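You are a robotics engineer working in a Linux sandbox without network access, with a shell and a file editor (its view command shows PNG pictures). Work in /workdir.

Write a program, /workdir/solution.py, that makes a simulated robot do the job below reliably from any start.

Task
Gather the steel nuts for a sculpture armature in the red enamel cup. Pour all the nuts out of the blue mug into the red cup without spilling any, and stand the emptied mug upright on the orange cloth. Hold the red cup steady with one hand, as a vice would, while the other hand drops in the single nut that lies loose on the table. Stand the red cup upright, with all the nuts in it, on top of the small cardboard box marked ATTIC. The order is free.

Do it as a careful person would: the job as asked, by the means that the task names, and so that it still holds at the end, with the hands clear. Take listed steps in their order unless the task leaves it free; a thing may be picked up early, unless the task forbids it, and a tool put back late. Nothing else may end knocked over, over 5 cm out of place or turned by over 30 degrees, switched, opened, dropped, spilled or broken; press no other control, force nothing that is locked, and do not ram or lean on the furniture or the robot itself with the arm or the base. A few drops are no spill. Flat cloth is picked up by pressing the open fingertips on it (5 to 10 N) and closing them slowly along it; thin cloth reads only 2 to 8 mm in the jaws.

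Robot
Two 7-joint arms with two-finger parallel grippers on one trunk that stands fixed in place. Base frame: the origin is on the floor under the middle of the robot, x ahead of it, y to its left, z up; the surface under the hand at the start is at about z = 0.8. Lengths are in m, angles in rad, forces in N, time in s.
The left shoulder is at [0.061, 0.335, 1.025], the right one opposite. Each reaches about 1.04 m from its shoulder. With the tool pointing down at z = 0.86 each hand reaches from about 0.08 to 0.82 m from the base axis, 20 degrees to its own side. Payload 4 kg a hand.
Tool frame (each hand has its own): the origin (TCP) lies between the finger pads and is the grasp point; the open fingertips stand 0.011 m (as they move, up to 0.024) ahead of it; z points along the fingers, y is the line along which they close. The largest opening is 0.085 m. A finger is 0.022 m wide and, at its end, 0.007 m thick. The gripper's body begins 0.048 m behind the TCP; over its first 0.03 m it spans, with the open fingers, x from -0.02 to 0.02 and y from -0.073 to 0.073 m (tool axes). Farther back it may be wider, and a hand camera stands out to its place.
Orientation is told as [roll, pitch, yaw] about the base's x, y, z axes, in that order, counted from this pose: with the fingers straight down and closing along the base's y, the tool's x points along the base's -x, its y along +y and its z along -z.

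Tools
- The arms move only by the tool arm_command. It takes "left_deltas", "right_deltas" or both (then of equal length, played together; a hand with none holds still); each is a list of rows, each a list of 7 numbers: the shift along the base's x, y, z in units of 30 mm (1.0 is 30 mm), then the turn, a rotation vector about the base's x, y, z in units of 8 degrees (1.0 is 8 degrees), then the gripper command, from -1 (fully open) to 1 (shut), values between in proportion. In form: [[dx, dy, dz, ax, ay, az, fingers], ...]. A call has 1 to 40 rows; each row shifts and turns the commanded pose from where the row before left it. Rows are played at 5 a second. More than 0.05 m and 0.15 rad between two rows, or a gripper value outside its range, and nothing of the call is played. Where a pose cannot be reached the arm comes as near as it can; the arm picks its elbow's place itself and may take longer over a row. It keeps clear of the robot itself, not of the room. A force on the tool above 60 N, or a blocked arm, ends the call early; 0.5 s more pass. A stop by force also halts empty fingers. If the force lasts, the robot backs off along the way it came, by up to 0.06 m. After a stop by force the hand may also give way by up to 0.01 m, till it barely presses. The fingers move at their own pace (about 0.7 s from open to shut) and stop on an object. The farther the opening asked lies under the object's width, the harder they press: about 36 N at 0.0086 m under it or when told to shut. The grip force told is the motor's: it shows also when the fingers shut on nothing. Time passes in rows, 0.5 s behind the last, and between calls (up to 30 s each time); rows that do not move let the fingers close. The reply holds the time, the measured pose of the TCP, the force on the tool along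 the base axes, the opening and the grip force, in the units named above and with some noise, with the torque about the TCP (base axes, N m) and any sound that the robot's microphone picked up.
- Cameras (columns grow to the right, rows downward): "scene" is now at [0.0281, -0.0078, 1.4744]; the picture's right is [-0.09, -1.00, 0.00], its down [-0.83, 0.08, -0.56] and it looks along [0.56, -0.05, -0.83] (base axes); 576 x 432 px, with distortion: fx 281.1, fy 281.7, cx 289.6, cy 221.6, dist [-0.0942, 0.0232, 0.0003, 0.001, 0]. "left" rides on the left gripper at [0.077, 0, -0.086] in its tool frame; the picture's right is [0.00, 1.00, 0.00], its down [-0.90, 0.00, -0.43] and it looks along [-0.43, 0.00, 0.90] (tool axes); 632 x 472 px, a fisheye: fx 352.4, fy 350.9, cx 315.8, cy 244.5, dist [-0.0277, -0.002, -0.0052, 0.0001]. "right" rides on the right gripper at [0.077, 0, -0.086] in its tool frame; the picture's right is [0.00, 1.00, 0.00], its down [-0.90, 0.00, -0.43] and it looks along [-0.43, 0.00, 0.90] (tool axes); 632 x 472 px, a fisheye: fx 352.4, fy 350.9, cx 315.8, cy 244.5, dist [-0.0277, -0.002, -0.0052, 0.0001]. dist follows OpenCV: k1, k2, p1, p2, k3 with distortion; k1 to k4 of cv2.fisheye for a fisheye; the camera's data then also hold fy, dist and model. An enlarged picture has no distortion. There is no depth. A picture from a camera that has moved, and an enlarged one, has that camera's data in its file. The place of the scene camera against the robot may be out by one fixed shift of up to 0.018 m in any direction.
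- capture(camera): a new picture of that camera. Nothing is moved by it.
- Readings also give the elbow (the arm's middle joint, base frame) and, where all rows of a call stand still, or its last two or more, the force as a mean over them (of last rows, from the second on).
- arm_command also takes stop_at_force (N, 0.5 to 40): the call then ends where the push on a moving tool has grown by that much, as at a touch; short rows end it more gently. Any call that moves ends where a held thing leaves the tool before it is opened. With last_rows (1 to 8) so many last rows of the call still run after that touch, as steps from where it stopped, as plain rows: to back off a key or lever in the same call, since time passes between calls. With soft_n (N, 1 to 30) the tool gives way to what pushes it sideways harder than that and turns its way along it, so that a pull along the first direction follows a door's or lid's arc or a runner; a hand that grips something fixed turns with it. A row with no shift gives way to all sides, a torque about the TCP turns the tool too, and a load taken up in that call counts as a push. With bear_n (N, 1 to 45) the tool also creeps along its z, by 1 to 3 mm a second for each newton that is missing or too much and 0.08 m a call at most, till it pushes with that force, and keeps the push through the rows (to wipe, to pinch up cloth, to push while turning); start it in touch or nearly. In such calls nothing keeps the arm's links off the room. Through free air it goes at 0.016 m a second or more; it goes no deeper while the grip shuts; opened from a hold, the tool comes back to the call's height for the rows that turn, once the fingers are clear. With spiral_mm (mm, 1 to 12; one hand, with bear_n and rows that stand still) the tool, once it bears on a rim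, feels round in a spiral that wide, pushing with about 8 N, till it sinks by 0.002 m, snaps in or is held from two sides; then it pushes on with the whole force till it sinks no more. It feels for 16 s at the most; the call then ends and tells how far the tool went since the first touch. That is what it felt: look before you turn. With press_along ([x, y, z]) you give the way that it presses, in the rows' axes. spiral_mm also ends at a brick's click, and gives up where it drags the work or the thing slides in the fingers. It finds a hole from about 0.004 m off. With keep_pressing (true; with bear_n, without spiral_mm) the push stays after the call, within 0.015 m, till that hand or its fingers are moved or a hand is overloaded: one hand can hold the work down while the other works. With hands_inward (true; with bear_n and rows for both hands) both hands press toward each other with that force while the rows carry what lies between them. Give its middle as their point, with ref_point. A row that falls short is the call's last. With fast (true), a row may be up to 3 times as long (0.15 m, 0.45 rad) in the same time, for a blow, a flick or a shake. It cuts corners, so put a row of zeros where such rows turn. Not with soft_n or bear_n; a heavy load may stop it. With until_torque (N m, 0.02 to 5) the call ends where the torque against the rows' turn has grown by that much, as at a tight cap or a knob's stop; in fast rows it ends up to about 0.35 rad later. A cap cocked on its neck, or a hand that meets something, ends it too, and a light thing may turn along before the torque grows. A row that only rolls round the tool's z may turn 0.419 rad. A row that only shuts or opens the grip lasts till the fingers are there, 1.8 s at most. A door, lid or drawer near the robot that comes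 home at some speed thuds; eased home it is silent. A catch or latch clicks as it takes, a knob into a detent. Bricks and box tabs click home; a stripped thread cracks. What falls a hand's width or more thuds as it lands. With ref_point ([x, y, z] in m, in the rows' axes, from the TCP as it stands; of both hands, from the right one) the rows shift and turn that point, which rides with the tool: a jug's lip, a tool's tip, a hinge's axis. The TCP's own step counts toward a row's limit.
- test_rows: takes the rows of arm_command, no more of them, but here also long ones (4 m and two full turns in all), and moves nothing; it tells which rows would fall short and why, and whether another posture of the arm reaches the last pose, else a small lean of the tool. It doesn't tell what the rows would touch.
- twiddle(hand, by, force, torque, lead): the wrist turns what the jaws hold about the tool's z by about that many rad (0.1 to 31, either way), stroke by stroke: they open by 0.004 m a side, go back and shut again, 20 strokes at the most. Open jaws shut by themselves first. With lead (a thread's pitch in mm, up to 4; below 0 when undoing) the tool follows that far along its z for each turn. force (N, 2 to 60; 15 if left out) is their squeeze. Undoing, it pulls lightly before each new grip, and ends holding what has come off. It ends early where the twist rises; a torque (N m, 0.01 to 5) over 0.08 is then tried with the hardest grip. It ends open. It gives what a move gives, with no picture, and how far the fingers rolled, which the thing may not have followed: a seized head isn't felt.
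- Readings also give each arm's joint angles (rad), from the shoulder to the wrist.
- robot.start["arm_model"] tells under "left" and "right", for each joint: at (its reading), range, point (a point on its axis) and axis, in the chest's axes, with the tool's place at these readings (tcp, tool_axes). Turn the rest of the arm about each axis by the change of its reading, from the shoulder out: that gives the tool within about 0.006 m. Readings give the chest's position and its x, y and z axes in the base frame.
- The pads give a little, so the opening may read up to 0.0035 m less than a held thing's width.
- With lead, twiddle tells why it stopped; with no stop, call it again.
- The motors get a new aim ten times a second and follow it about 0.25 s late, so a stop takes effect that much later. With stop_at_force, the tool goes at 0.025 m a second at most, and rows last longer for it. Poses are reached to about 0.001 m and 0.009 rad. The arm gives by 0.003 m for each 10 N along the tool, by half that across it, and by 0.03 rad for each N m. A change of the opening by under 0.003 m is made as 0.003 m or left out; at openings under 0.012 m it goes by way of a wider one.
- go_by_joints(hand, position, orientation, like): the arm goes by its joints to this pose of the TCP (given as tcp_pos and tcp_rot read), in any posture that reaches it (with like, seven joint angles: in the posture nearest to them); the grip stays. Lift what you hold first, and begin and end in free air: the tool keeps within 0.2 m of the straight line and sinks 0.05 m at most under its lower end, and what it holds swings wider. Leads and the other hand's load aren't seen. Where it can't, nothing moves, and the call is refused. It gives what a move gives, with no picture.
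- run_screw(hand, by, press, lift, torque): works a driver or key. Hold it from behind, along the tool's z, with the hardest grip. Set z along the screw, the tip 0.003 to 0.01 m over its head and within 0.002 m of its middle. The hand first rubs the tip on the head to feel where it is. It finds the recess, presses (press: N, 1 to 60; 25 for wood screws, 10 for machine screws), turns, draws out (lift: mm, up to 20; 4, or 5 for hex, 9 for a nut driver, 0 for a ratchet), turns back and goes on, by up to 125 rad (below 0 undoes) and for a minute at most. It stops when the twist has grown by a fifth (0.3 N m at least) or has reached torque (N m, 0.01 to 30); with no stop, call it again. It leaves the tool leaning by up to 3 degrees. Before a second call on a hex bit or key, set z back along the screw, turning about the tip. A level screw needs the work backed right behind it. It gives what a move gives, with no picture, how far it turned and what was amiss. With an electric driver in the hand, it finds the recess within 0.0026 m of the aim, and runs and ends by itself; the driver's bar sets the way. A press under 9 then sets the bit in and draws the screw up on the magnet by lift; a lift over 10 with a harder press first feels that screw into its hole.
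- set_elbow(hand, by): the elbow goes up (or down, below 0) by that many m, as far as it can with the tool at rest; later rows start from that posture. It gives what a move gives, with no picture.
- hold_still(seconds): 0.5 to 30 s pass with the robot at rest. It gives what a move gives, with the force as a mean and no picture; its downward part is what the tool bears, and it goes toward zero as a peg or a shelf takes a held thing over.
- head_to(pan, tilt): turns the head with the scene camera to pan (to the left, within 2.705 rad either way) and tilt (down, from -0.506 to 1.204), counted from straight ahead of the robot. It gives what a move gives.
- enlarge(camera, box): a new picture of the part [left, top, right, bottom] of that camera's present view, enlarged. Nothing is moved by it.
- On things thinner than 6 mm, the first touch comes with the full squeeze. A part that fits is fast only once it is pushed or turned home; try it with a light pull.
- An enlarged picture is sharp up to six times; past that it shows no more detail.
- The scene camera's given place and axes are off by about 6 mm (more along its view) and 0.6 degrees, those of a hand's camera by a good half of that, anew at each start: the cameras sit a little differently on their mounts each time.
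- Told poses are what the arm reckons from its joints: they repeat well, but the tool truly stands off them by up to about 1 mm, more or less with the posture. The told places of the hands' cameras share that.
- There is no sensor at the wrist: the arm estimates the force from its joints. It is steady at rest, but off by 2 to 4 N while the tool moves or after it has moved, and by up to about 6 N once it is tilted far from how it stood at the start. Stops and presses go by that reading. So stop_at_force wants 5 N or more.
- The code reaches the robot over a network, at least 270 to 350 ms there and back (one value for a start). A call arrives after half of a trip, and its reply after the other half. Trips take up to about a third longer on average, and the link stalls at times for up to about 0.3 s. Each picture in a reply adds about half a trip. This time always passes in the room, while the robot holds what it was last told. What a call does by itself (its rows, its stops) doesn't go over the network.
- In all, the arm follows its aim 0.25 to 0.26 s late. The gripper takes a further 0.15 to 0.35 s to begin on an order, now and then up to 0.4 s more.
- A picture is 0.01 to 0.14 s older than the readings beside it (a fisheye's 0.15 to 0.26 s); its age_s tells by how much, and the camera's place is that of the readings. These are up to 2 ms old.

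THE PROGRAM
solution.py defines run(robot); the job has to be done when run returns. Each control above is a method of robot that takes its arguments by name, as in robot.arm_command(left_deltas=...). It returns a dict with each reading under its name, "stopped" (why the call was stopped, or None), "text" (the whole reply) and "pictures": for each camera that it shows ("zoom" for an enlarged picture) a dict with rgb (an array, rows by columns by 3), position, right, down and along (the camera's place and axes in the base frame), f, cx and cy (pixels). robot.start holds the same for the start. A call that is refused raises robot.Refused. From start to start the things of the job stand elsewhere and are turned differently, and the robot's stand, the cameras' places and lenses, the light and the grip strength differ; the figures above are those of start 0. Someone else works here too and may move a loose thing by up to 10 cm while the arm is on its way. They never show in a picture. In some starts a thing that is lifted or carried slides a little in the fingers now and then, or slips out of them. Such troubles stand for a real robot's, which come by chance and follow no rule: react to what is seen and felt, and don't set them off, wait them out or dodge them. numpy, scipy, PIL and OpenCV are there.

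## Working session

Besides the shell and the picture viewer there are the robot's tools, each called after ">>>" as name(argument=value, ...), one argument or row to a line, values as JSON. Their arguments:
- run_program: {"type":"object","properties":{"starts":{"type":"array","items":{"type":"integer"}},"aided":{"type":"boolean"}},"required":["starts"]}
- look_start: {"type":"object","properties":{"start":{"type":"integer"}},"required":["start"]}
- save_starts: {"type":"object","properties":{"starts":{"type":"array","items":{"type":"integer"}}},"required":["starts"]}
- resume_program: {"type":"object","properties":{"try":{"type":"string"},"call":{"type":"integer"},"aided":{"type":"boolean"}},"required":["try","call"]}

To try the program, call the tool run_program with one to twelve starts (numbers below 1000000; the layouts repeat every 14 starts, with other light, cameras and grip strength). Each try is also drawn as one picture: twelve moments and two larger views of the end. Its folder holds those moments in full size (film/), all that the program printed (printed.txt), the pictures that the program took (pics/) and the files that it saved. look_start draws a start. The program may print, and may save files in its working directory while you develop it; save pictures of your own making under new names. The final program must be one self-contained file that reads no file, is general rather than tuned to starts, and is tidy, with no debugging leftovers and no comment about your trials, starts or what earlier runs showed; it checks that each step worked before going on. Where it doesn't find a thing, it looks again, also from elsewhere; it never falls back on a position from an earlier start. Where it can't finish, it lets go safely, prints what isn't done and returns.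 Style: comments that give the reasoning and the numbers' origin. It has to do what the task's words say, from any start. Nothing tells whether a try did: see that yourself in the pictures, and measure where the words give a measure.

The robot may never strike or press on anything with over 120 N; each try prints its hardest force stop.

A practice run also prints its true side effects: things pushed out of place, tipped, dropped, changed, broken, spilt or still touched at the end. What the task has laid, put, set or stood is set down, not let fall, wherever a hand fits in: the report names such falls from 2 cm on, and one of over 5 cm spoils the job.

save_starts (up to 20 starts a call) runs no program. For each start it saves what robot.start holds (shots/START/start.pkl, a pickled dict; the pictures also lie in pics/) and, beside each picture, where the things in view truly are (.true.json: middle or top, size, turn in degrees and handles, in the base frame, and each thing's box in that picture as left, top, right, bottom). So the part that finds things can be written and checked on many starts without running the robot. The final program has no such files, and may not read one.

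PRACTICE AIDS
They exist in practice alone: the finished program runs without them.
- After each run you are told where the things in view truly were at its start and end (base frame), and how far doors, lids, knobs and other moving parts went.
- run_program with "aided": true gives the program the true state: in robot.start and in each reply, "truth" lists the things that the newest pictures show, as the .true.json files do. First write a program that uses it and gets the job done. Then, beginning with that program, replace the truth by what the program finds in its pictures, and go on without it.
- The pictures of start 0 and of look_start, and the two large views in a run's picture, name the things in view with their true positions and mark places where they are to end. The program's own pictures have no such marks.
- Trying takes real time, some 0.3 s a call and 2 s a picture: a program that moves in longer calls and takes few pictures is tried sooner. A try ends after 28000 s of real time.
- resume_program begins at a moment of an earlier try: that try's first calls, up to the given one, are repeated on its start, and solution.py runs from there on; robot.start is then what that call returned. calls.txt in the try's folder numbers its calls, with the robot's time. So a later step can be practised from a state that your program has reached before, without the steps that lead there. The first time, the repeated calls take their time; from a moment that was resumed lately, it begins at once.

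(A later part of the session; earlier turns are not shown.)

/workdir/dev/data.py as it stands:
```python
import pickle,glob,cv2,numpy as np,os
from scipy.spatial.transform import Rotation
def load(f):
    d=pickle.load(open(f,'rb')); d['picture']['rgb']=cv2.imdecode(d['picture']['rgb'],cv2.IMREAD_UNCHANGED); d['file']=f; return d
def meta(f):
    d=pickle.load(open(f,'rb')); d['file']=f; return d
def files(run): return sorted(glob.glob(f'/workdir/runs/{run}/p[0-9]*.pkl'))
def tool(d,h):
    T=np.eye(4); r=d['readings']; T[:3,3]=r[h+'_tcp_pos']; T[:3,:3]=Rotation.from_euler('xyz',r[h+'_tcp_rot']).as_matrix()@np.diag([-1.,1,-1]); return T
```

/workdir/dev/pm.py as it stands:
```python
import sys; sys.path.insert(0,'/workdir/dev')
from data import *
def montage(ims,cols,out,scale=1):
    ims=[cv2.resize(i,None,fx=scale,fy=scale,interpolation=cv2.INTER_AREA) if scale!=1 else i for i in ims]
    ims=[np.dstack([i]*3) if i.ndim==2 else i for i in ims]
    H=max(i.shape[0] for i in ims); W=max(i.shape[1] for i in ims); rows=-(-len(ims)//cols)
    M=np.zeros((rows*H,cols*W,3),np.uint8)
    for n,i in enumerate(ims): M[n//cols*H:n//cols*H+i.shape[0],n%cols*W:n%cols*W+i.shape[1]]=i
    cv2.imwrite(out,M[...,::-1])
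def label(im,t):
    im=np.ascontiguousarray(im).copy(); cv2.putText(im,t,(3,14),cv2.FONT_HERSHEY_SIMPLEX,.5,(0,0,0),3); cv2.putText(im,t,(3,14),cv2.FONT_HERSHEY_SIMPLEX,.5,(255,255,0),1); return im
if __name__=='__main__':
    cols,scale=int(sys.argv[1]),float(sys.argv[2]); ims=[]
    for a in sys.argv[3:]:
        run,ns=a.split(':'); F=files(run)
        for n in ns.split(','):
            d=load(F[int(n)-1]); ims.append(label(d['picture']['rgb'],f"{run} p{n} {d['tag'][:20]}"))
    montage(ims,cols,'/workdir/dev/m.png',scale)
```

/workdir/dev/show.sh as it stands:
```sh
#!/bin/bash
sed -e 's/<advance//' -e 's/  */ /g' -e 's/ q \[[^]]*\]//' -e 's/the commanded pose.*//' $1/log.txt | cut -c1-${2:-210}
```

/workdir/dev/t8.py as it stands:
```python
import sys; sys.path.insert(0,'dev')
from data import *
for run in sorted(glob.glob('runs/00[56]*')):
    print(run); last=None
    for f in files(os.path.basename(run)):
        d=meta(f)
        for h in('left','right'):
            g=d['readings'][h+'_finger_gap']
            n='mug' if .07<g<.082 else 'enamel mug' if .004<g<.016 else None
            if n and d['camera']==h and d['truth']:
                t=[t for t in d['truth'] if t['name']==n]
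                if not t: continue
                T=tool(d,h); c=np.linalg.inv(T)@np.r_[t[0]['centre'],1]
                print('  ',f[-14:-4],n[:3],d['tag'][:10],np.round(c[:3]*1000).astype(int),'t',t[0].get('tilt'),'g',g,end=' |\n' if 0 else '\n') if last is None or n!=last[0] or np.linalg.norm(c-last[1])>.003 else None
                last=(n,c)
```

>>> run_program(
  starts=[14,15,16,17,18,19,21,22,24,25,26,27],
  aided=true,
)

```text
start 14: the program ran to its end; ended at 277 s after 135 calls; force stops 0; side effects: none; picture: runs/007_start14/film.png
truly, at the start (base frame, m): mug middle [0.385, -0.032, 0.847], turned 90.0 degrees; enamel mug middle [0.352, 0.095, 0.84], turned -1.0 degrees; steel nut middle [0.385, -0.036, 0.811], turned 90.0 degrees; steel nut middle [0.385, -0.064, 0.811], turned 90.0 degrees; duster middle [0.627, -0.098, 0.801], its own corners [[0.722, -0.185, 0.801], [0.715, -0.008, 0.801], [0.538, -0.013, 0.801], [0.544, -0.19, 0.801]], 100% lying open; steel nut middle [0.48, -0.06, 0.804], turned -118.0 degrees; stored box middle [0.733, 0.099, 0.85], turned 179.0 degrees; moisture meter switch middle [0.405, 0.293, 0.833], slid to 0.0 (shut 0.0, open 0.022); cash box key middle [0.535, -0.35, 0.901], turned 90.0 degrees; moisture meter middle [0.424, 0.252, 0.812], turned -70.0 degrees; cash box lock middle [0.535, -0.35, 0.877], turned to -0.0 degrees (shut 0.0, open 90.0); stuffed envelope middle [0.405, -0.25, 0.812], turned -90.0 degrees; stuffed envelope middle [0.405, -0.25, 0.804], turned -90.0 degrees; cash box lid middle [0.588, -0.35, 0.878], turned to -0.0 degrees (shut 0.0, open 100.0); cash box middle [0.59, -0.35, 0.83], turned -90.0 degrees; stored box middle [0.685, 0.4, 0.85], turned -90.0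 degrees
truly, at the end (base frame, m): mug middle [0.645, -0.098, 0.848], turned 0.0 degrees; enamel mug middle [0.735, 0.11, 0.94], turned 69.0 degrees; duster middle [0.627, -0.098, 0.801], its own corners [[0.722, -0.185, 0.801], [0.715, -0.008, 0.801], [0.538, -0.013, 0.801], [0.544, -0.19, 0.801]], 100% lying open; stored box middle [0.733, 0.099, 0.85], turned 179.0 degrees; cash box key middle [0.535, -0.35, 0.901], turned 90.0 degrees; cash box lid middle [0.588, -0.35, 0.878], turned to -0.0 degrees (shut 0.0, open 100.0); moisture meter switch middle [0.405, 0.293, 0.833], slid to 0.0 (shut 0.0, open 0.022); cash box middle [0.59, -0.35, 0.83], turned -90.0 degrees; moisture meter middle [0.424, 0.252, 0.812], turned -70.0 degrees; stuffed envelope middle [0.405, -0.25, 0.812], turned -90.0 degrees; stored box middle [0.685, 0.4, 0.85], turned -90.0 degrees; stuffed envelope middle [0.405, -0.25, 0.804], turned -90.0 degrees
truly, parts that move: moisture meter switch slides from 0 (shut) to 22 (open) mm: 0 at the start, 0 to 0 on the way, 0 at the end; cash box lock turns from 0 (shut) to 90 (open) degrees: -0 at the start, -0 to -0 on the way, -0 at the end; cash box lid turns from 0 (shut) to 100 (open) degrees: -0 at the start, -0 to -0 on the way, -0 at the end
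DONE

start 15: the program ran to its end; ended at 296 s after 154 calls; force stops 0; side effects: none; picture: runs/007_start15/film.png
truly, at the start (base frame, m): mug middle [0.43, 0.028, 0.847], turned 90.0 degrees; enamel mug middle [0.43, 0.195, 0.84], turned 90.0 degrees; steel nut middle [0.43, 0.024, 0.811], turned 90.0 degrees; duster middle [0.727, -0.148, 0.801], its own corners [[0.822, -0.235, 0.801], [0.815, -0.058, 0.801], [0.638, -0.064, 0.801], [0.644, -0.24, 0.801]], 100% lying open; steel nut middle [0.679, 0.027, 0.804], turned -81.0 degrees; stored box middle [0.849, 0.132, 0.85], turned 94.0 degrees; moisture meter switch middle [0.45, 0.353, 0.833], slid to 0.0 (shut 0.0, open 0.022); moisture meter middle [0.469, 0.312, 0.812], turned -70.0 degrees; stuffed envelope middle [0.45, -0.19, 0.812], turned -90.0 degrees; stuffed envelope middle [0.45, -0.19, 0.804], turned -90.0 degrees; stored box middle [0.73, 0.46, 0.85], turned -90.0 degrees
truly, at the end (base frame, m): mug middle [0.746, -0.148, 0.848], turned 0.0 degrees; enamel mug middle [0.861, 0.137, 0.94], turned 38.0 degrees; duster middle [0.727, -0.148, 0.801], its own corners [[0.822, -0.235, 0.801], [0.815, -0.058, 0.801], [0.638, -0.064, 0.801], [0.644, -0.24, 0.801]], 100% lying open; stored box middle [0.849, 0.132, 0.85], turned 94.0 degrees; cash box key middle [0.635, -0.4, 0.901], turned 90.0 degrees; moisture meter switch middle [0.45, 0.353, 0.833], slid to 0.0 (shut 0.0, open 0.022); cash box lock middle [0.635, -0.4, 0.877], turned to -0.0 degrees (shut 0.0, open 90.0); moisture meter middle [0.469, 0.312, 0.812], turned -70.0 degrees; cash box lid middle [0.688, -0.4, 0.878], turned to -0.0 degrees (shut 0.0, open 100.0); stuffed envelope middle [0.45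, -0.19, 0.812], turned -90.0 degrees; cash box middle [0.69, -0.4, 0.83], turned -90.0 degrees; stuffed envelope middle [0.45, -0.19, 0.804], turned -90.0 degrees; stored box middle [0.73, 0.46, 0.85], turned -90.0 degrees
truly, parts that move: moisture meter switch slides from 0 (shut) to 22 (open) mm: 0 at the start, 0 to 0 on the way, 0 at the end; cash box lid turns from 0 (shut) to 100 (open) degrees: -0 at the start, -0 to -0 on the way, -0 at the end; cash box lock turns from 0 (shut) to 90 (open) degrees: -0 at the start, -0 to -0 on the way, -0 at the end
Setback: the nut is not where it was
DONE

start 16: the program ran to its end; ended at 274 s after 136 calls; force stops 0; side effects: none; picture: runs/007_start16/film.png
truly, at the start (base frame, m): mug middle [0.413, -0.082, 0.847], turned 90.0 degrees; enamel mug middle [0.279, 0.045, 0.84], turned -71.0 degrees; steel nut middle [0.413, -0.086, 0.811], turned 90.0 degrees; steel nut middle [0.413, -0.114, 0.811], turned 90.0 degrees; duster middle [0.627, -0.148, 0.801], its own corners [[0.722, -0.235, 0.801], [0.715, -0.058, 0.801], [0.538, -0.063, 0.801], [0.544, -0.24, 0.801]], 100% lying open; steel nut middle [0.324, -0.076, 0.804], turned -20.0 degrees; stored box middle [0.721, 0.053, 0.85], turned 169.0 degrees; moisture meter switch middle [0.433, 0.243, 0.833], slid to 0.0 (shut 0.0, open 0.022); moisture meter middle [0.452, 0.202, 0.812], turned -70.0 degrees; stuffed envelope middle [0.433, -0.3, 0.812], turned -90.0 degrees; cash box key middle [0.535, -0.4, 0.901], turned 90.0 degrees; stuffed envelope middle [0.433, -0.3, 0.804], turned -90.0 degrees
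truly, at the end (base frame, m): mug middle [0.65, -0.145, 0.848], turned 5.0 degrees; enamel mug middle [0.733, 0.048, 0.94], turned -3.0 degrees; duster middle [0.627, -0.148, 0.801], its own corners [[0.722, -0.235, 0.801], [0.715, -0.058, 0.801], [0.538, -0.063, 0.801], [0.544, -0.24, 0.801]], 100% lying open; stored box middle [0.721, 0.053, 0.85], turned 169.0 degrees; cash box key middle [0.535, -0.4, 0.901], turned 90.0 degrees; cash box lid middle [0.588, -0.4, 0.878], turned to -0.0 degrees (shut 0.0, open 100.0); stuffed envelope middle [0.433, -0.3, 0.812], turned -90.0 degrees; cash box middle [0.59, -0.4, 0.83], turned -90.0 degrees; moisture meter switch middle [0.433, 0.243, 0.833], slid to 0.0 (shut 0.0, open 0.022); stuffed envelope middle [0.433, -0.3, 0.804], turned -90.0 degrees; moisture meter middle [0.452, 0.202, 0.812], turned -70.0 degrees; stored box middle [0.713, 0.35, 0.85], turned -90.0 degrees
truly, parts that move: moisture meter switch slides from 0 (shut) to 22 (open) mm: 0 at the start, 0 to 0 on the way, 0 at the end; cash box lid turns from 0 (shut) to 100 (open) degrees: -0 at the start, -0 to -0 on the way, -0 at the end; cash box lock turns from 0 (shut) to 90 (open) degrees: -0 at the start, -0 to -0 on the way, -0 at the end
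DONE

start 17: the program ran to its end; ended at 292 s after 136 calls; force stops 0; side effects: none; picture: runs/007_start17/film.png
truly, at the start (base frame, m): mug middle [0.451, -0.082, 0.847], turned 90.0 degrees; enamel mug middle [0.532, 0.056, 0.84], turned 1.0 degrees; steel nut middle [0.451, -0.086, 0.811], turned 90.0 degrees; steel nut middle [0.451, -0.114, 0.811], turned 90.0 degrees; duster middle [0.677, -0.148, 0.801], its own corners [[0.772, -0.235, 0.801], [0.765, -0.058, 0.801], [0.588, -0.064, 0.801], [0.594, -0.24, 0.801]], 100% lying open; steel nut middle [0.577, -0.034, 0.804], turned -50.0 degrees; stored box middle [0.718, 0.101, 0.85], turned 82.0 degrees; moisture meter switch middle [0.471, 0.243, 0.833], slid to 0.0 (shut 0.0, open 0.022); moisture meter middle [0.49, 0.202, 0.812], turned -70.0 degrees; stuffed envelope middle [0.471, -0.3, 0.812], turned -90.0 degrees; stuffed envelope middle [0.471, -0.3, 0.804], turned -90.0 degrees
truly, at the end (base frame, m): mug middle [0.698, -0.144, 0.848], turned 15.0 degrees; enamel mug middle [0.73, 0.106, 0.94], turned 26.0 degrees; duster middle [0.677, -0.148, 0.801], its own corners [[0.772, -0.235, 0.801], [0.765, -0.058, 0.801], [0.588, -0.064, 0.801], [0.594, -0.24, 0.801]], 100% lying open; stored box middle [0.718, 0.101, 0.85], turned 82.0 degrees; cash box key middle [0.585, -0.4, 0.901], turned 90.0 degrees; cash box lock middle [0.585, -0.4, 0.877], turned to -0.0 degrees (shut 0.0, open 90.0); cash box lid middle [0.638, -0.4, 0.878], turned to -0.0 degrees (shut 0.0, open 100.0); stuffed envelope middle [0.471, -0.3, 0.812], turned -90.0 degrees; moisture meter switch middle [0.471, 0.243, 0.833], slid to 0.0 (shut 0.0, open 0.022); stuffed envelope middle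 [0.471, -0.3, 0.804], turned -90.0 degrees; cash box middle [0.64, -0.4, 0.83], turned -90.0 degrees; moisture meter middle [0.49, 0.202, 0.812], turned -70.0 degrees; stored box middle [0.751, 0.35, 0.85], turned -90.0 degrees
truly, parts that move: moisture meter switch slides from 0 (shut) to 22 (open) mm: 0 at the start, 0 to 0 on the way, 0 at the end; cash box lid turns from 0 (shut) to 100 (open) degrees: -0 at the start, -0 to -0 on the way, -0 at the end; cash box lock turns from 0 (shut) to 90 (open) degrees: -0 at the start, -0 to -0 on the way, -0 at the end
DONE

start 18: the program ran to its end; ended at 292 s after 136 calls; force stops 0; side effects: none; picture: runs/007_start18/film.png
truly, at the start (base frame, m): mug middle [0.328, 0.018, 0.847], turned 90.0 degrees; enamel mug middle [0.328, 0.185, 0.84], turned 90.0 degrees; steel nut middle [0.328, 0.014, 0.811], turned 90.0 degrees; steel nut middle [0.328, -0.014, 0.811], turned 90.0 degrees; duster middle [0.677, -0.048, 0.801], its own corners [[0.772, -0.135, 0.801], [0.765, 0.042, 0.801], [0.588, 0.036, 0.801], [0.594, -0.14, 0.801]], 100% lying open; steel nut middle [0.55, -0.029, 0.804], turned 137.0 degrees; stored box middle [0.571, 0.183, 0.85], turned -59.0 degrees; moisture meter switch middle [0.348, 0.343, 0.833], slid to 0.0 (shut 0.0, open 0.022); moisture meter middle [0.367, 0.302, 0.812], turned -70.0 degrees; stuffed envelope middle [0.348, -0.2, 0.812], turned -90.0 degrees; stuffed envelope middle [0.348, -0.2, 0.804], turned -90.0 degrees; stored box middle [0.628, 0.45, 0.85], turned -90.0 degrees
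truly, at the end (base frame, m): mug middle [0.702, -0.048, 0.848], turned -1.0 degrees; enamel mug middle [0.582, 0.192, 0.94], turned 55.0 degrees; duster middle [0.677, -0.048, 0.801], its own corners [[0.772, -0.135, 0.801], [0.765, 0.042, 0.801], [0.588, 0.036, 0.801], [0.594, -0.14, 0.801]], 100% lying open; stored box middle [0.571, 0.183, 0.85], turned -59.0 degrees; cash box key middle [0.585, -0.3, 0.901], turned 90.0 degrees; cash box lock middle [0.585, -0.3, 0.877], turned to -0.0 degrees (shut 0.0, open 90.0); moisture meter switch middle [0.348, 0.343, 0.833], slid to 0.0 (shut 0.0, open 0.022); stored box middle [0.628, 0.45, 0.85], turned -90.0 degrees; cash box lid middle [0.638, -0.3, 0.878], turned to -0.0 degrees (shut 0.0, open 100.0); moisture meter middle [0.367, 0.302, 0.812], turned -70.0 degrees; cash box middle [0.64, -0.3, 0.83], turned -90.0 degrees; stuffed envelope middle [0.348, -0.2, 0.812], turned -90.0 degrees; stuffed envelope middle [0.348, -0.2, 0.804], turned -90.0 degrees
truly, parts that move: moisture meter switch slides from 0 (shut) to 22 (open) mm: 0 at the start, 0 to 0 on the way, 0 at the end; cash box lid turns from 0 (shut) to 100 (open) degrees: -0 at the start, -0 to -0 on the way, -0 at the end; cash box lock turns from 0 (shut) to 90 (open) degrees: -0 at the start, -0 to -0 on the way, -0 at the end
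DONE

start 19: the program ran to its end; ended at 296 s after 136 calls; force stops 0; side effects: none; picture: runs/007_start19/film.png
truly, at the start (base frame, m): mug middle [0.443, -0.082, 0.847], turned 90.0 degrees; enamel mug middle [0.366, 0.115, 0.84], turned 110.0 degrees; steel nut middle [0.443, -0.086, 0.811], turned 90.0 degrees; steel nut middle [0.443, -0.114, 0.811], turned 90.0 degrees; duster middle [0.677, -0.148, 0.801], its own corners [[0.772, -0.235, 0.801], [0.765, -0.058, 0.801], [0.588, -0.064, 0.801], [0.594, -0.24, 0.801]], 100% lying open; steel nut middle [0.526, 0.022, 0.804], turned 116.0 degrees; stored box middle [0.802, 0.114, 0.85], turned -92.0 degrees; moisture meter switch middle [0.463, 0.243, 0.833], slid to 0.0 (shut 0.0, open 0.022); moisture meter middle [0.482, 0.202, 0.812], turned -70.0 degrees; stuffed envelope middle [0.463, -0.3, 0.812], turned -90.0 degrees; stuffed envelope middle [0.463, -0.3, 0.804], turned -90.0 degrees; cash box key middle [0.585, -0.4, 0.901], turned 90.0 degrees
truly, at the end (base frame, m): mug middle [0.697, -0.146, 0.848], turned 6.0 degrees; enamel mug middle [0.791, 0.115, 0.94], turned -174.0 degrees; duster middle [0.677, -0.148, 0.801], its own corners [[0.772, -0.235, 0.801], [0.765, -0.058, 0.801], [0.588, -0.064, 0.801], [0.594, -0.24, 0.801]], 100% lying open; stored box middle [0.802, 0.114, 0.85], turned -92.0 degrees; cash box key middle [0.585, -0.4, 0.901], turned 90.0 degrees; cash box lid middle [0.638, -0.4, 0.878], turned to -0.0 degrees (shut 0.0, open 100.0); stuffed envelope middle [0.463, -0.3, 0.812], turned -90.0 degrees; moisture meter switch middle [0.463, 0.243, 0.833], slid to 0.0 (shut 0.0, open 0.022); stuffed envelope middle [0.463, -0.3, 0.804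], turned -90.0 degrees; cash box middle [0.64, -0.4, 0.83], turned -90.0 degrees; moisture meter middle [0.482, 0.202, 0.812], turned -70.0 degrees; stored box middle [0.743, 0.35, 0.85], turned -90.0 degrees
truly, parts that move: moisture meter switch slides from 0 (shut) to 22 (open) mm: 0 at the start, 0 to 0 on the way, 0 at the end; cash box lid turns from 0 (shut) to 100 (open) degrees: -0 at the start, -0 to -0 on the way, -0 at the end; cash box lock turns from 0 (shut) to 90 (open) degrees: -0 at the start, -0 to -0 on the way, -0 at the end
DONE

start 21: the program ran to its end; ended at 275 s after 135 calls; force stops 0; side effects: none; picture: runs/007_start21/film.png
truly, at the start (base frame, m): mug middle [0.43, -0.032, 0.847], turned 90.0 degrees; enamel mug middle [0.574, 0.079, 0.84], turned 71.0 degrees; steel nut middle [0.43, -0.036, 0.811], turned 90.0 degrees; steel nut middle [0.43, -0.064, 0.811], turned 90.0 degrees; duster middle [0.677, -0.098, 0.801], its own corners [[0.772, -0.185, 0.801], [0.765, -0.008, 0.801], [0.588, -0.014, 0.801], [0.594, -0.19, 0.801]], 100% lying open; steel nut middle [0.323, -0.035, 0.804], turned -163.0 degrees; stored box middle [0.76, 0.148, 0.85], turned -79.0 degrees; stuffed envelope middle [0.45, -0.25, 0.812], turned -90.0 degrees; cash box key middle [0.585, -0.35, 0.901], turned 90.0 degrees; stuffed envelope middle [0.45, -0.25, 0.804], turned -90.0 degrees; cash box lock middle [0.585, -0.35, 0.877], turned to -0.0 degrees (shut 0.0, open 90.0); cash box lid middle [0.638, -0.35, 0.878], turned to -0.0 degrees (shut 0.0, open 100.0); moisture meter switch middle [0.45, 0.293, 0.833], slid to 0.0 (shut 0.0, open 0.022); moisture meter middle [0.469, 0.252, 0.812], turned -70.0 degrees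; cash box middle [0.64, -0.35, 0.83], turned -90.0 degrees
truly, at the end (base frame, m): mug middle [0.696, -0.098, 0.848], turned 1.0 degrees; enamel mug middle [0.772, 0.158, 0.94], turned 53.0 degrees; duster middle [0.677, -0.098, 0.801], its own corners [[0.772, -0.185, 0.801], [0.765, -0.008, 0.801], [0.588, -0.014, 0.801], [0.594, -0.19, 0.801]], 100% lying open; stored box middle [0.76, 0.148, 0.85], turned -79.0 degrees; cash box key middle [0.585, -0.35, 0.901], turned 90.0 degrees; cash box lock middle [0.585, -0.35, 0.877], turned to -0.0 degrees (shut 0.0, open 90.0); cash box lid middle [0.638, -0.35, 0.878], turned to -0.0 degrees (shut 0.0, open 100.0); moisture meter switch middle [0.45, 0.293, 0.833], slid to 0.0 (shut 0.0, open 0.022); moisture meter middle [0.469, 0.252, 0.812], turned -70.0 degrees; stuffed envelope middle [0.45, -0.25, 0.812], turned -90.0 degrees; stuffed envelope middle [0.45, -0.25, 0.804], turned -90.0 degrees; cash box middle [0.64, -0.35, 0.83], turned -90.0 degrees; stored box middle [0.73, 0.4, 0.85], turned -90.0 degrees
truly, parts that move: cash box lock turns from 0 (shut) to 90 (open) degrees: -0 at the start, -0 to -0 on the way, -0 at the end; cash box lid turns from 0 (shut) to 100 (open) degrees: -0 at the start, -0 to -0 on the way, -0 at the end; moisture meter switch slides from 0 (shut) to 22 (open) mm: 0 at the start, 0 to 0 on the way, 0 at the end
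DONE

start 22: the program ran to its end; ended at 280 s after 136 calls; force stops 0; side effects: none; picture: runs/007_start22/film.png
truly, at the start (base frame, m): mug middle [0.428, -0.032, 0.847], turned 90.0 degrees; enamel mug middle [0.318, 0.052, 0.84], turned 95.0 degrees; steel nut middle [0.428, -0.036, 0.811], turned 90.0 degrees; steel nut middle [0.428, -0.064, 0.811], turned 90.0 degrees; duster middle [0.677, -0.098, 0.801], its own corners [[0.772, -0.185, 0.801], [0.765, -0.008, 0.801], [0.588, -0.013, 0.801], [0.594, -0.19, 0.801]], 100% lying open; steel nut middle [0.601, 0.103, 0.804], turned -170.0 degrees; stored box middle [0.728, 0.14, 0.85], turned -90.0 degrees; moisture meter switch middle [0.448, 0.293, 0.833], slid to 0.0 (shut 0.0, open 0.022); moisture meter middle [0.467, 0.252, 0.812], turned -70.0 degrees; stuffed envelope middle [0.448, -0.25, 0.812], turned -90.0 degrees; stuffed envelope middle [0.448, -0.25, 0.804], turned -90.0 degrees; cash box key middle [0.585, -0.35, 0.901], turned 90.0 degrees; cash box lock middle [0.585, -0.35, 0.877], turned to -0.0 degrees (shut 0.0, open 90.0)
truly, at the end (base frame, m): mug middle [0.695, -0.097, 0.848], turned 0.0 degrees; enamel mug middle [0.715, 0.144, 0.94], turned -177.0 degrees; duster middle [0.677, -0.098, 0.801], its own corners [[0.772, -0.185, 0.801], [0.765, -0.008, 0.801], [0.588, -0.013, 0.801], [0.594, -0.19, 0.801]], 100% lying open; stored box middle [0.728, 0.14, 0.85], turned -90.0 degrees; cash box key middle [0.585, -0.35, 0.901], turned 90.0 degrees; cash box lock middle [0.585, -0.35, 0.877], turned to -0.0 degrees (shut 0.0, open 90.0); moisture meter switch middle [0.448, 0.293, 0.833], slid to 0.0 (shut 0.0, open 0.022); cash box lid middle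 [0.638, -0.35, 0.878], turned to -0.0 degrees (shut 0.0, open 100.0); moisture meter middle [0.467, 0.252, 0.812], turned -70.0 degrees; stuffed envelope middle [0.448, -0.25, 0.812], turned -90.0 degrees; stuffed envelope middle [0.448, -0.25, 0.804], turned -90.0 degrees; cash box middle [0.64, -0.35, 0.83], turned -90.0 degrees; stored box middle [0.728, 0.4, 0.85], turned -90.0 degrees
truly, parts that move: moisture meter switch slides from 0 (shut) to 22 (open) mm: 0 at the start, 0 to 0 on the way, 0 at the end; cash box lock turns from 0 (shut) to 90 (open) degrees: -0 at the start, -0 to -0 on the way, -0 at the end; cash box lid turns from 0 (shut) to 100 (open) degrees: -0 at the start, -0 to -0 on the way, -0 at the end
DONE

start 24: the program ran to its end; ended at 292 s after 135 calls; force stops 0; side effects: none; picture: runs/007_start24/film.png
truly, at the start (base frame, m): mug middle [0.322, -0.032, 0.847], turned 90.0 degrees; enamel mug middle [0.322, 0.135, 0.84], turned 90.0 degrees; steel nut middle [0.322, -0.036, 0.811], turned 90.0 degrees; steel nut middle [0.322, -0.064, 0.811], turned 90.0 degrees; duster middle [0.677, -0.098, 0.801], its own corners [[0.772, -0.185, 0.801], [0.765, -0.008, 0.801], [0.588, -0.014, 0.801], [0.594, -0.19, 0.801]], 100% lying open; steel nut middle [0.537, -0.091, 0.804], turned 131.0 degrees; stored box middle [0.681, 0.121, 0.85], turned -77.0 degrees; moisture meter switch middle [0.342, 0.293, 0.833], slid to 0.0 (shut 0.0, open 0.022); moisture meter middle [0.361, 0.252, 0.812], turned -70.0 degrees; stored box middle [0.622, 0.4, 0.85], turned -90.0 degrees; stuffed envelope middle [0.342, -0.25, 0.812], turned -90.0 degrees; stuffed envelope middle [0.342, -0.25, 0.804], turned -90.0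 degrees; cash box key middle [0.585, -0.35, 0.901], turned 90.0 degrees
truly, at the end (base frame, m): mug middle [0.696, -0.103, 0.848], turned -15.0 degrees; enamel mug middle [0.669, 0.128, 0.94], turned 164.0 degrees; duster middle [0.677, -0.098, 0.801], its own corners [[0.772, -0.185, 0.801], [0.765, -0.008, 0.801], [0.588, -0.014, 0.801], [0.594, -0.19, 0.801]], 100% lying open; stored box middle [0.681, 0.121, 0.85], turned -77.0 degrees; cash box key middle [0.585, -0.35, 0.901], turned 90.0 degrees; cash box lock middle [0.585, -0.35, 0.877], turned to -0.0 degrees (shut 0.0, open 90.0); cash box lid middle [0.638, -0.35, 0.878], turned to -0.0 degrees (shut 0.0, open 100.0); stored box middle [0.622, 0.4, 0.85], turned -90.0 degrees; moisture meter switch middle [0.342, 0.293, 0.833], slid to 0.0 (shut 0.0, open 0.022); moisture meter middle [0.361, 0.252, 0.812], turned -70.0 degrees; cash box middle [0.64, -0.35, 0.83], turned -90.0 degrees; stuffed envelope middle [0.342, -0.25, 0.812], turned -90.0 degrees; stuffed envelope middle [0.342, -0.25, 0.804], turned -90.0 degrees
truly, parts that move: moisture meter switch slides from 0 (shut) to 22 (open) mm: 0 at the start, 0 to 0 on the way, 0 at the end; cash box lid turns from 0 (shut) to 100 (open) degrees: -0 at the start, -0 to -0 on the way, -0 at the end; cash box lock turns from 0 (shut) to 90 (open) degrees: -0 at the start, -0 to -0 on the way, -0 at the end
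DONE

start 25: the program ran to its end; ended at 277 s after 135 calls; force stops 0; side effects: none; picture: runs/007_start25/film.png
truly, at the start (base frame, m): mug middle [0.401, -0.032, 0.847], turned 90.0 degrees; enamel mug middle [0.456, 0.093, 0.84], turned -11.0 degrees; steel nut middle [0.401, -0.036, 0.811], turned 90.0 degrees; steel nut middle [0.401, -0.064, 0.811], turned 90.0 degrees; duster middle [0.727, -0.098, 0.801], its own corners [[0.822, -0.185, 0.801], [0.815, -0.008, 0.801], [0.638, -0.013, 0.801], [0.644, -0.19, 0.801]], 100% lying open; steel nut middle [0.566, 0.082, 0.804], turned -123.0 degrees; stored box middle [0.769, 0.155, 0.85], turned 100.0 degrees; moisture meter switch middle [0.421, 0.293, 0.833], slid to 0.0 (shut 0.0, open 0.022); stuffed envelope middle [0.421, -0.25, 0.812], turned -90.0 degrees; moisture meter middle [0.44, 0.252, 0.812], turned -70.0 degrees; stuffed envelope middle [0.421, -0.25, 0.804], turned -90.0 degrees; cash box key middle [0.635, -0.35, 0.901], turned 90.0 degrees
truly, at the end (base frame, m): mug middle [0.746, -0.098, 0.848], turned 0.0 degrees; enamel mug middle [0.777, 0.162, 0.94], turned 44.0 degrees; duster middle [0.727, -0.098, 0.801], its own corners [[0.822, -0.185, 0.801], [0.815, -0.008, 0.801], [0.638, -0.013, 0.801], [0.644, -0.19, 0.801]], 100% lying open; stored box middle [0.769, 0.155, 0.85], turned 100.0 degrees; cash box key middle [0.635, -0.35, 0.901], turned 90.0 degrees; cash box lock middle [0.635, -0.35, 0.877], turned to -0.0 degrees (shut 0.0, open 90.0); moisture meter switch middle [0.421, 0.293, 0.833], slid to 0.0 (shut 0.0, open 0.022); moisture meter middle [0.44, 0.252, 0.812], turned -70.0 degrees; cash box lid middle [0.688, -0.35, 0.878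], turned to -0.0 degrees (shut 0.0, open 100.0); stuffed envelope middle [0.421, -0.25, 0.812], turned -90.0 degrees; stuffed envelope middle [0.421, -0.25, 0.804], turned -90.0 degrees; stored box middle [0.701, 0.4, 0.85], turned -90.0 degrees; cash box middle [0.69, -0.35, 0.83], turned -90.0 degrees
truly, parts that move: moisture meter switch slides from 0 (shut) to 22 (open) mm: 0 at the start, 0 to 0 on the way, 0 at the end; cash box lid turns from 0 (shut) to 100 (open) degrees: -0 at the start, -0 to -0 on the way, -0 at the end; cash box lock turns from 0 (shut) to 90 (open) degrees: -0 at the start, -0 to -0 on the way, -0 at the end
DONE

start 26: the program ran to its end; ended at 277 s after 136 calls; force stops 0; side effects: none; picture: runs/007_start26/film.png
truly, at the start (base frame, m): mug middle [0.403, -0.082, 0.847], turned 90.0 degrees; enamel mug middle [0.381, 0.046, 0.84], turned -169.0 degrees; steel nut middle [0.403, -0.086, 0.811], turned 90.0 degrees; steel nut middle [0.403, -0.114, 0.811], turned 90.0 degrees; duster middle [0.627, -0.148, 0.801], its own corners [[0.722, -0.235, 0.801], [0.715, -0.058, 0.801], [0.538, -0.064, 0.801], [0.544, -0.24, 0.801]], 100% lying open; steel nut middle [0.564, -0.022, 0.804], turned -148.0 degrees; stored box middle [0.728, 0.084, 0.85], turned 99.0 degrees; moisture meter switch middle [0.423, 0.243, 0.833], slid to 0.0 (shut 0.0, open 0.022); moisture meter middle [0.442, 0.202, 0.812], turned -70.0 degrees; stuffed envelope middle [0.423, -0.3, 0.812], turned -90.0 degrees; stuffed envelope middle [0.423, -0.3, 0.804], turned -90.0 degrees; cash box key middle [0.535, -0.4, 0.901], turned 90.0 degrees
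truly, at the end (base frame, m): mug middle [0.654, -0.142, 0.848], turned 5.0 degrees; enamel mug middle [0.742, 0.061, 0.94], turned -93.0 degrees; duster middle [0.625, -0.149, 0.801], its own corners [[0.719, -0.236, 0.801], [0.715, -0.06, 0.801], [0.537, -0.063, 0.801], [0.542, -0.24, 0.801]], 100% lying open; stored box middle [0.728, 0.084, 0.85], turned 99.0 degrees; cash box key middle [0.535, -0.4, 0.901], turned 90.0 degrees; cash box lid middle [0.588, -0.4, 0.878], turned to -0.0 degrees (shut 0.0, open 100.0); stuffed envelope middle [0.423, -0.3, 0.812], turned -90.0 degrees; cash box middle [0.59, -0.4, 0.83], turned -90.0 degrees; moisture meter switch middle [0.423, 0.243, 0.833], slid to 0.0 (shut 0.0, open 0.022); stuffed envelope middle [0.423, -0.3, 0.804], turned -90.0 degrees; moisture meter middle [0.442, 0.202, 0.812], turned -70.0 degrees; stored box middle [0.703, 0.35, 0.85], turned -90.0 degrees
truly, parts that move: moisture meter switch slides from 0 (shut) to 22 (open) mm: 0 at the start, 0 to 0 on the way, 0 at the end; cash box lid turns from 0 (shut) to 100 (open) degrees: -0 at the start, -0 to -0 on the way, -0 at the end; cash box lock turns from 0 (shut) to 90 (open) degrees: -0 at the start, -0 to -0 on the way, -0 at the end
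DONE

start 27: the program ran to its end; ended at 300 s after 136 calls; force stops 0; side effects: none; picture: runs/007_start27/film.png
truly, at the start (base frame, m): mug middle [0.43, 0.014, 0.847], turned 90.0 degrees; enamel mug middle [0.436, 0.144, 0.84], turned 14.0 degrees; steel nut middle [0.43, 0.01, 0.811], turned 90.0 degrees; steel nut middle [0.43, -0.018, 0.811], turned 90.0 degrees; duster middle [0.727, -0.098, 0.801], its own corners [[0.822, -0.185, 0.801], [0.815, -0.008, 0.801], [0.638, -0.013, 0.801], [0.644, -0.19, 0.801]], 100% lying open; steel nut middle [0.558, 0.086, 0.804], turned 168.0 degrees; stored box middle [0.647, 0.228, 0.85], turned -177.0 degrees; moisture meter switch middle [0.45, 0.339, 0.833], slid to 0.0 (shut 0.0, open 0.022); moisture meter middle [0.469, 0.298, 0.812], turned -70.0 degrees; stuffed envelope middle [0.45, -0.204, 0.812], turned -90.0 degrees; stuffed envelope middle [0.45, -0.204, 0.804], turned -90.0 degrees
truly, at the end (base frame, m): mug middle [0.746, -0.095, 0.848], turned 15.0 degrees; enamel mug middle [0.654, 0.24, 0.94], turned 53.0 degrees; duster middle [0.727, -0.098, 0.801], its own corners [[0.822, -0.185, 0.801], [0.815, -0.008, 0.801], [0.638, -0.013, 0.801], [0.644, -0.19, 0.801]], 100% lying open; stored box middle [0.647, 0.228, 0.85], turned -177.0 degrees; cash box key middle [0.635, -0.35, 0.901], turned 90.0 degrees; moisture meter switch middle [0.45, 0.339, 0.833], slid to 0.0 (shut 0.0, open 0.022); cash box lock middle [0.635, -0.35, 0.877], turned to -0.0 degrees (shut 0.0, open 90.0); moisture meter middle [0.469, 0.298, 0.812], turned -70.0 degrees; cash box lid middle [0.688, -0.35, 0.878], turned to -0.0 degrees (shut 0.0, open 100.0); stuffed envelope middle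 [0.45, -0.204, 0.812], turned -90.0 degrees; stuffed envelope middle [0.45, -0.204, 0.804], turned -90.0 degrees; stored box middle [0.73, 0.446, 0.85], turned -90.0 degrees; cash box middle [0.69, -0.35, 0.83], turned -90.0 degrees
truly, parts that move: moisture meter switch slides from 0 (shut) to 22 (open) mm: 0 at the start, 0 to 0 on the way, 0 at the end; cash box lid turns from 0 (shut) to 100 (open) degrees: -0 at the start, -0 to -0 on the way, -0 at the end; cash box lock turns from 0 (shut) to 90 (open) degrees: -0 at the start, -0 to -0 on the way, -0 at the end
DONE
```

```bash
cd /workdir; sed -i "s/runs\/00\[56\]\*/runs\/007*/" dev/t8.py; python3 dev/t8.py | grep -v "clamp<drop" | head -70; dev/show.sh runs/007_start26 150 | sed -e 's/ steel.*//' | sed -n 20,62p
```

```text
runs/007_start14
   p013_right mug clamp<take [-14   5  31] t 0 g 0.0792
   /p058_left ena clamp<take [23 49 30] t 1 g 0.0088
   /p063_left ena locate_lid [24 47 32] t 5 g 0.008
runs/007_start15
   p013_right mug clamp<take [-14   5  30] t 0 g 0.0792
   /p068_left ena clamp<take [12 48 39] t 1 g 0.0105
   /p073_left ena locate_lid [13 45 42] t 6 g 0.0093
runs/007_start16
   p013_right mug clamp<take [-8  4 32] t 0 g 0.0794
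   p018_right mug pour<advan [-8  6 34] t 59 g 0.0787
   /p058_left ena clamp<take [12 51 36] t 0 g 0.0093
   /p063_left ena locate_lid [13 49 39] t 5 g 0.008
runs/007_start17
   p013_right mug clamp<take [-14   0  31] t 0 g 0.0772
   /p058_left ena clamp<take [23 51 29] t 0 g 0.0104
   /p063_left ena locate_lid [25 48 33] t 6 g 0.0092
runs/007_start18
   p013_right mug clamp<take [-14   5  30] t 0 g 0.0792
   p020_right mug pour<advan [-12   5  32] t 127 g 0.0792
   /p058_left ena clamp<take [ 3 45 41] t 0 g 0.0091
   /p063_left ena locate_lid [ 5 42 43] t 6 g 0.008
runs/007_start19
   p013_right mug clamp<take [-9  5 33] t 0 g 0.0792
   /p058_left ena clamp<take [ 27 -48  25] t 0 g 0.01
   /p063_left ena locate_lid [ 31 -46  29] t 6 g 0.0092
runs/007_start21
   p013_right mug clamp<take [-13   4  31] t 0 g 0.0791
   /p058_left ena clamp<take [12 46 39] t 1 g 0.0103
   /p063_left ena locate_lid [13 45 42] t 6 g 0.0092
runs/007_start22
   p013_right mug clamp<take [-14   5  30] t 0 g 0.0792
   /p058_left ena clamp<take [ 23 -49  29] t 0 g 0.0096
   /p063_left ena locate_lid [ 26 -46  32] t 6 g 0.0089
runs/007_start24
   p013_right mug clamp<take [-15   9  29] t 0 g 0.078
   /p058_left ena clamp<take [ 24 -48  29] t 1 g 0.0096
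   /p063_left ena locate_lid [ 25 -46  31] t 5 g 0.0088
runs/007_start25
   p013_right mug clamp<take [-13   4  30] t 0 g 0.0792
   /p058_left ena clamp<take [18 52 34] t 1 g 0.0088
   /p063_left ena locate_lid [20 51 36] t 5 g 0.008
runs/007_start26
   p013_right mug clamp<take [-9  4 32] t 0 g 0.0792
   p018_right mug pour<advan [-8  5 34] t 58 g 0.0788
   p020_right mug pour<advan [-5  6 35] t 125 g 0.0788
   /p058_left ena clamp<take [ 13 -50  37] t 0 g 0.0104
   /p063_left ena locate_lid [ 13 -46  46] t 9 g 0.0084
   /p066_left ena locate_lid [ 11 -45  51] t 15 g 0.0076
runs/007_start27
   p013_right mug clamp<take [-15   5  30] t 0 g 0.0792
   /p058_left ena clamp<take [23 49 29] t 0 g 0.0096
   /p063_left ena locate_lid [26 46 33] t 6 g 0.0084
 70.3 r set_jaws<clamp<take<take_mug [0.4041, -0.1036, 0.8728] F [2.3, -0.2, -0.8] gap 0.0792
 p13 right mug[0.403, -0.082, 0.847] enamel[0.381, 0.046, 0.84]
 p14 scene mug[0.403, -0.082, 0.847] enamel[0.381, 0.046, 0.84]
 p15 left mug[0.403, -0.082, 0.847] enamel[0.381, 0.046, 0.84]
 75.2 r move<pour [0.4808, -0.0378, 0.9177] F [0.4, -1.2, -6.2] gap 0.0792
 p16 right mug[0.484, -0.017, 0.892] enamel[0.381, 0.046, 0.84]
 p17 left mug[0.484, -0.017, 0.892] enamel[0.381, 0.046, 0.84]
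 80.6 r move<pour [0.4539, 0.0821, 0.9491] F [0.5, 1.5, -4.0] gap 0.0788
 p18 right mug[0.456, 0.108, 0.925]t58 enamel[0.381, 0.046, 0.84]
 p19 left mug[0.456, 0.107, 0.924]t58 enamel[0.381, 0.046, 0.84]
 87.8 r move<pour [0.399, 0.0521, 0.9416] F [0.1, -1.5, -4.9] gap 0.0788
 89.4 r wait<pour [0.3991, 0.0521, 0.9423] F [1.3, -1.0, -2.8] gap 0.0788
 p20 right mug[0.379, 0.082, 0.947]t125 enamel[0.381, 0.046, 0.84]
 97.8 r move<pour [0.4802, -0.0383, 0.9177] F [0.0, -1.6, -5.7] gap 0.078
 p21 scene mug[0.487, -0.009, 0.893]t8 enamel[0.381, 0.046, 0.84]
 p22 left mug[0.487, -0.009, 0.893]t8 enamel[0.381, 0.046, 0.84]
 p23 right mug[0.487, -0.009, 0.893]t8 enamel[0.381, 0.046, 0.84]
 103.8 r move<stand [0.6242, -0.1501, 0.9179] F [-2.5, -2.1, -4.4] gap 0.078
 p24 scene mug[0.652, -0.142, 0.893]t8 enamel[0.381, 0.046, 0.84]
 p25 left mug[0.652, -0.142, 0.893]t8 enamel[0.381, 0.046, 0.84]
 p26 right mug[0.652, -0.142, 0.893]t8 enamel[0.381, 0.046, 0.84]
 106.5 r move<stand [0.6247, -0.1496, 0.9177] F [1.8, -2.4, -3.5] gap 0.078
 p27 scene mug[0.653, -0.141, 0.893]t8 enamel[0.381, 0.046, 0.84]
 p28 left mug[0.653, -0.141, 0.893]t8 enamel[0.381, 0.046, 0.84]
 p29 right mug[0.653, -0.141, 0.893]t8 enamel[0.381, 0.046, 0.84]
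 110.7 r set_down<stand [0.6244, -0.1502, 0.8781] F [0.5, -1.1, -4.4] gap 0.078 stopped in row 7 (right hand): the force on the tool changed by as muc
 p30 right mug[0.651, -0.143, 0.852]t4 enamel[0.381, 0.046, 0.84]
 112.6 r set_jaws<let_go<set_down<stand [0.6245, -0.15, 0.8792] F [-0.4, -0.3, -0.9] gap 0.0852
 114.0 r withdraw<let_go<set_down<stand [0.5879, -0.17, 0.9076] F [-0.3, -1.3, -2.6] gap 0.0852
 115.9 r withdraw<let_go<set_down<stand [0.5888, -0.1711, 1.0592] F [0.6, -0.8, -1.1] gap 0.0852
 121.4 r travel<go_to<park<survey [0.4501, -0.4201, 1.1203] F [0.4, -1.2, -2.3] gap 0.0852
 p31 scene mug[0.654, -0.142, 0.848] enamel[0.381, 0.046, 0.84]
 p32 left mug[0.654, -0.142, 0.848] enamel[0.381, 0.046, 0.84]
 p33 right mug[0.654, -0.142, 0.848] enamel[0.381, 0.046, 0.84]
 124.5 r set_jaws<reach<take_nut [0.4502, -0.4199, 1.1201] F [0.5, -1.2, -2.4] gap 0.0404
 139.2 r travel<reach<take_nut [0.564, -0.0216, 1.0597] F [-0.1, -1.8, -1.1] gap 0.0404
 p34 right mug[0.654, -0.142, 0.848] enamel[0.381, 0.046, 0.84]
 141.2 r move<reach<take_nut [0.5645, -0.0227, 0.916] F [0.6, -0.8, 0.3] gap 0.0404
 p35 right mug[0.654, -0.142, 0.848] enamel[0.381, 0.046, 0.84]
 143.0 r move<reach<take_nut [0.5633, -0.0219, 0.871] F [-0.7, -1.4, 1.0] gap 0.0404
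 p36 right mug[0.654, -0.142, 0.848] enamel[0.381, 0.046, 0.84]
 146.1 r move<reach<take_nut [0.5637, -0.022, 0.825] F [-0.5, 1.4, 1.5] gap 0.0404
 p37 right mug[0.654, -0.142, 0.848] enamel[0.381, 0.046, 0.84]
```

```bash
cd /workdir; python3 dev/pm.py 5 0.6 007_start14:6,7,8,4,5 007_start15:6,7,8,4,5 007_start18:6,7,8,4,5 007_start22:6,7,8,4,5 007_start27:6,7,8,4,5
```

```text
(no output)
```

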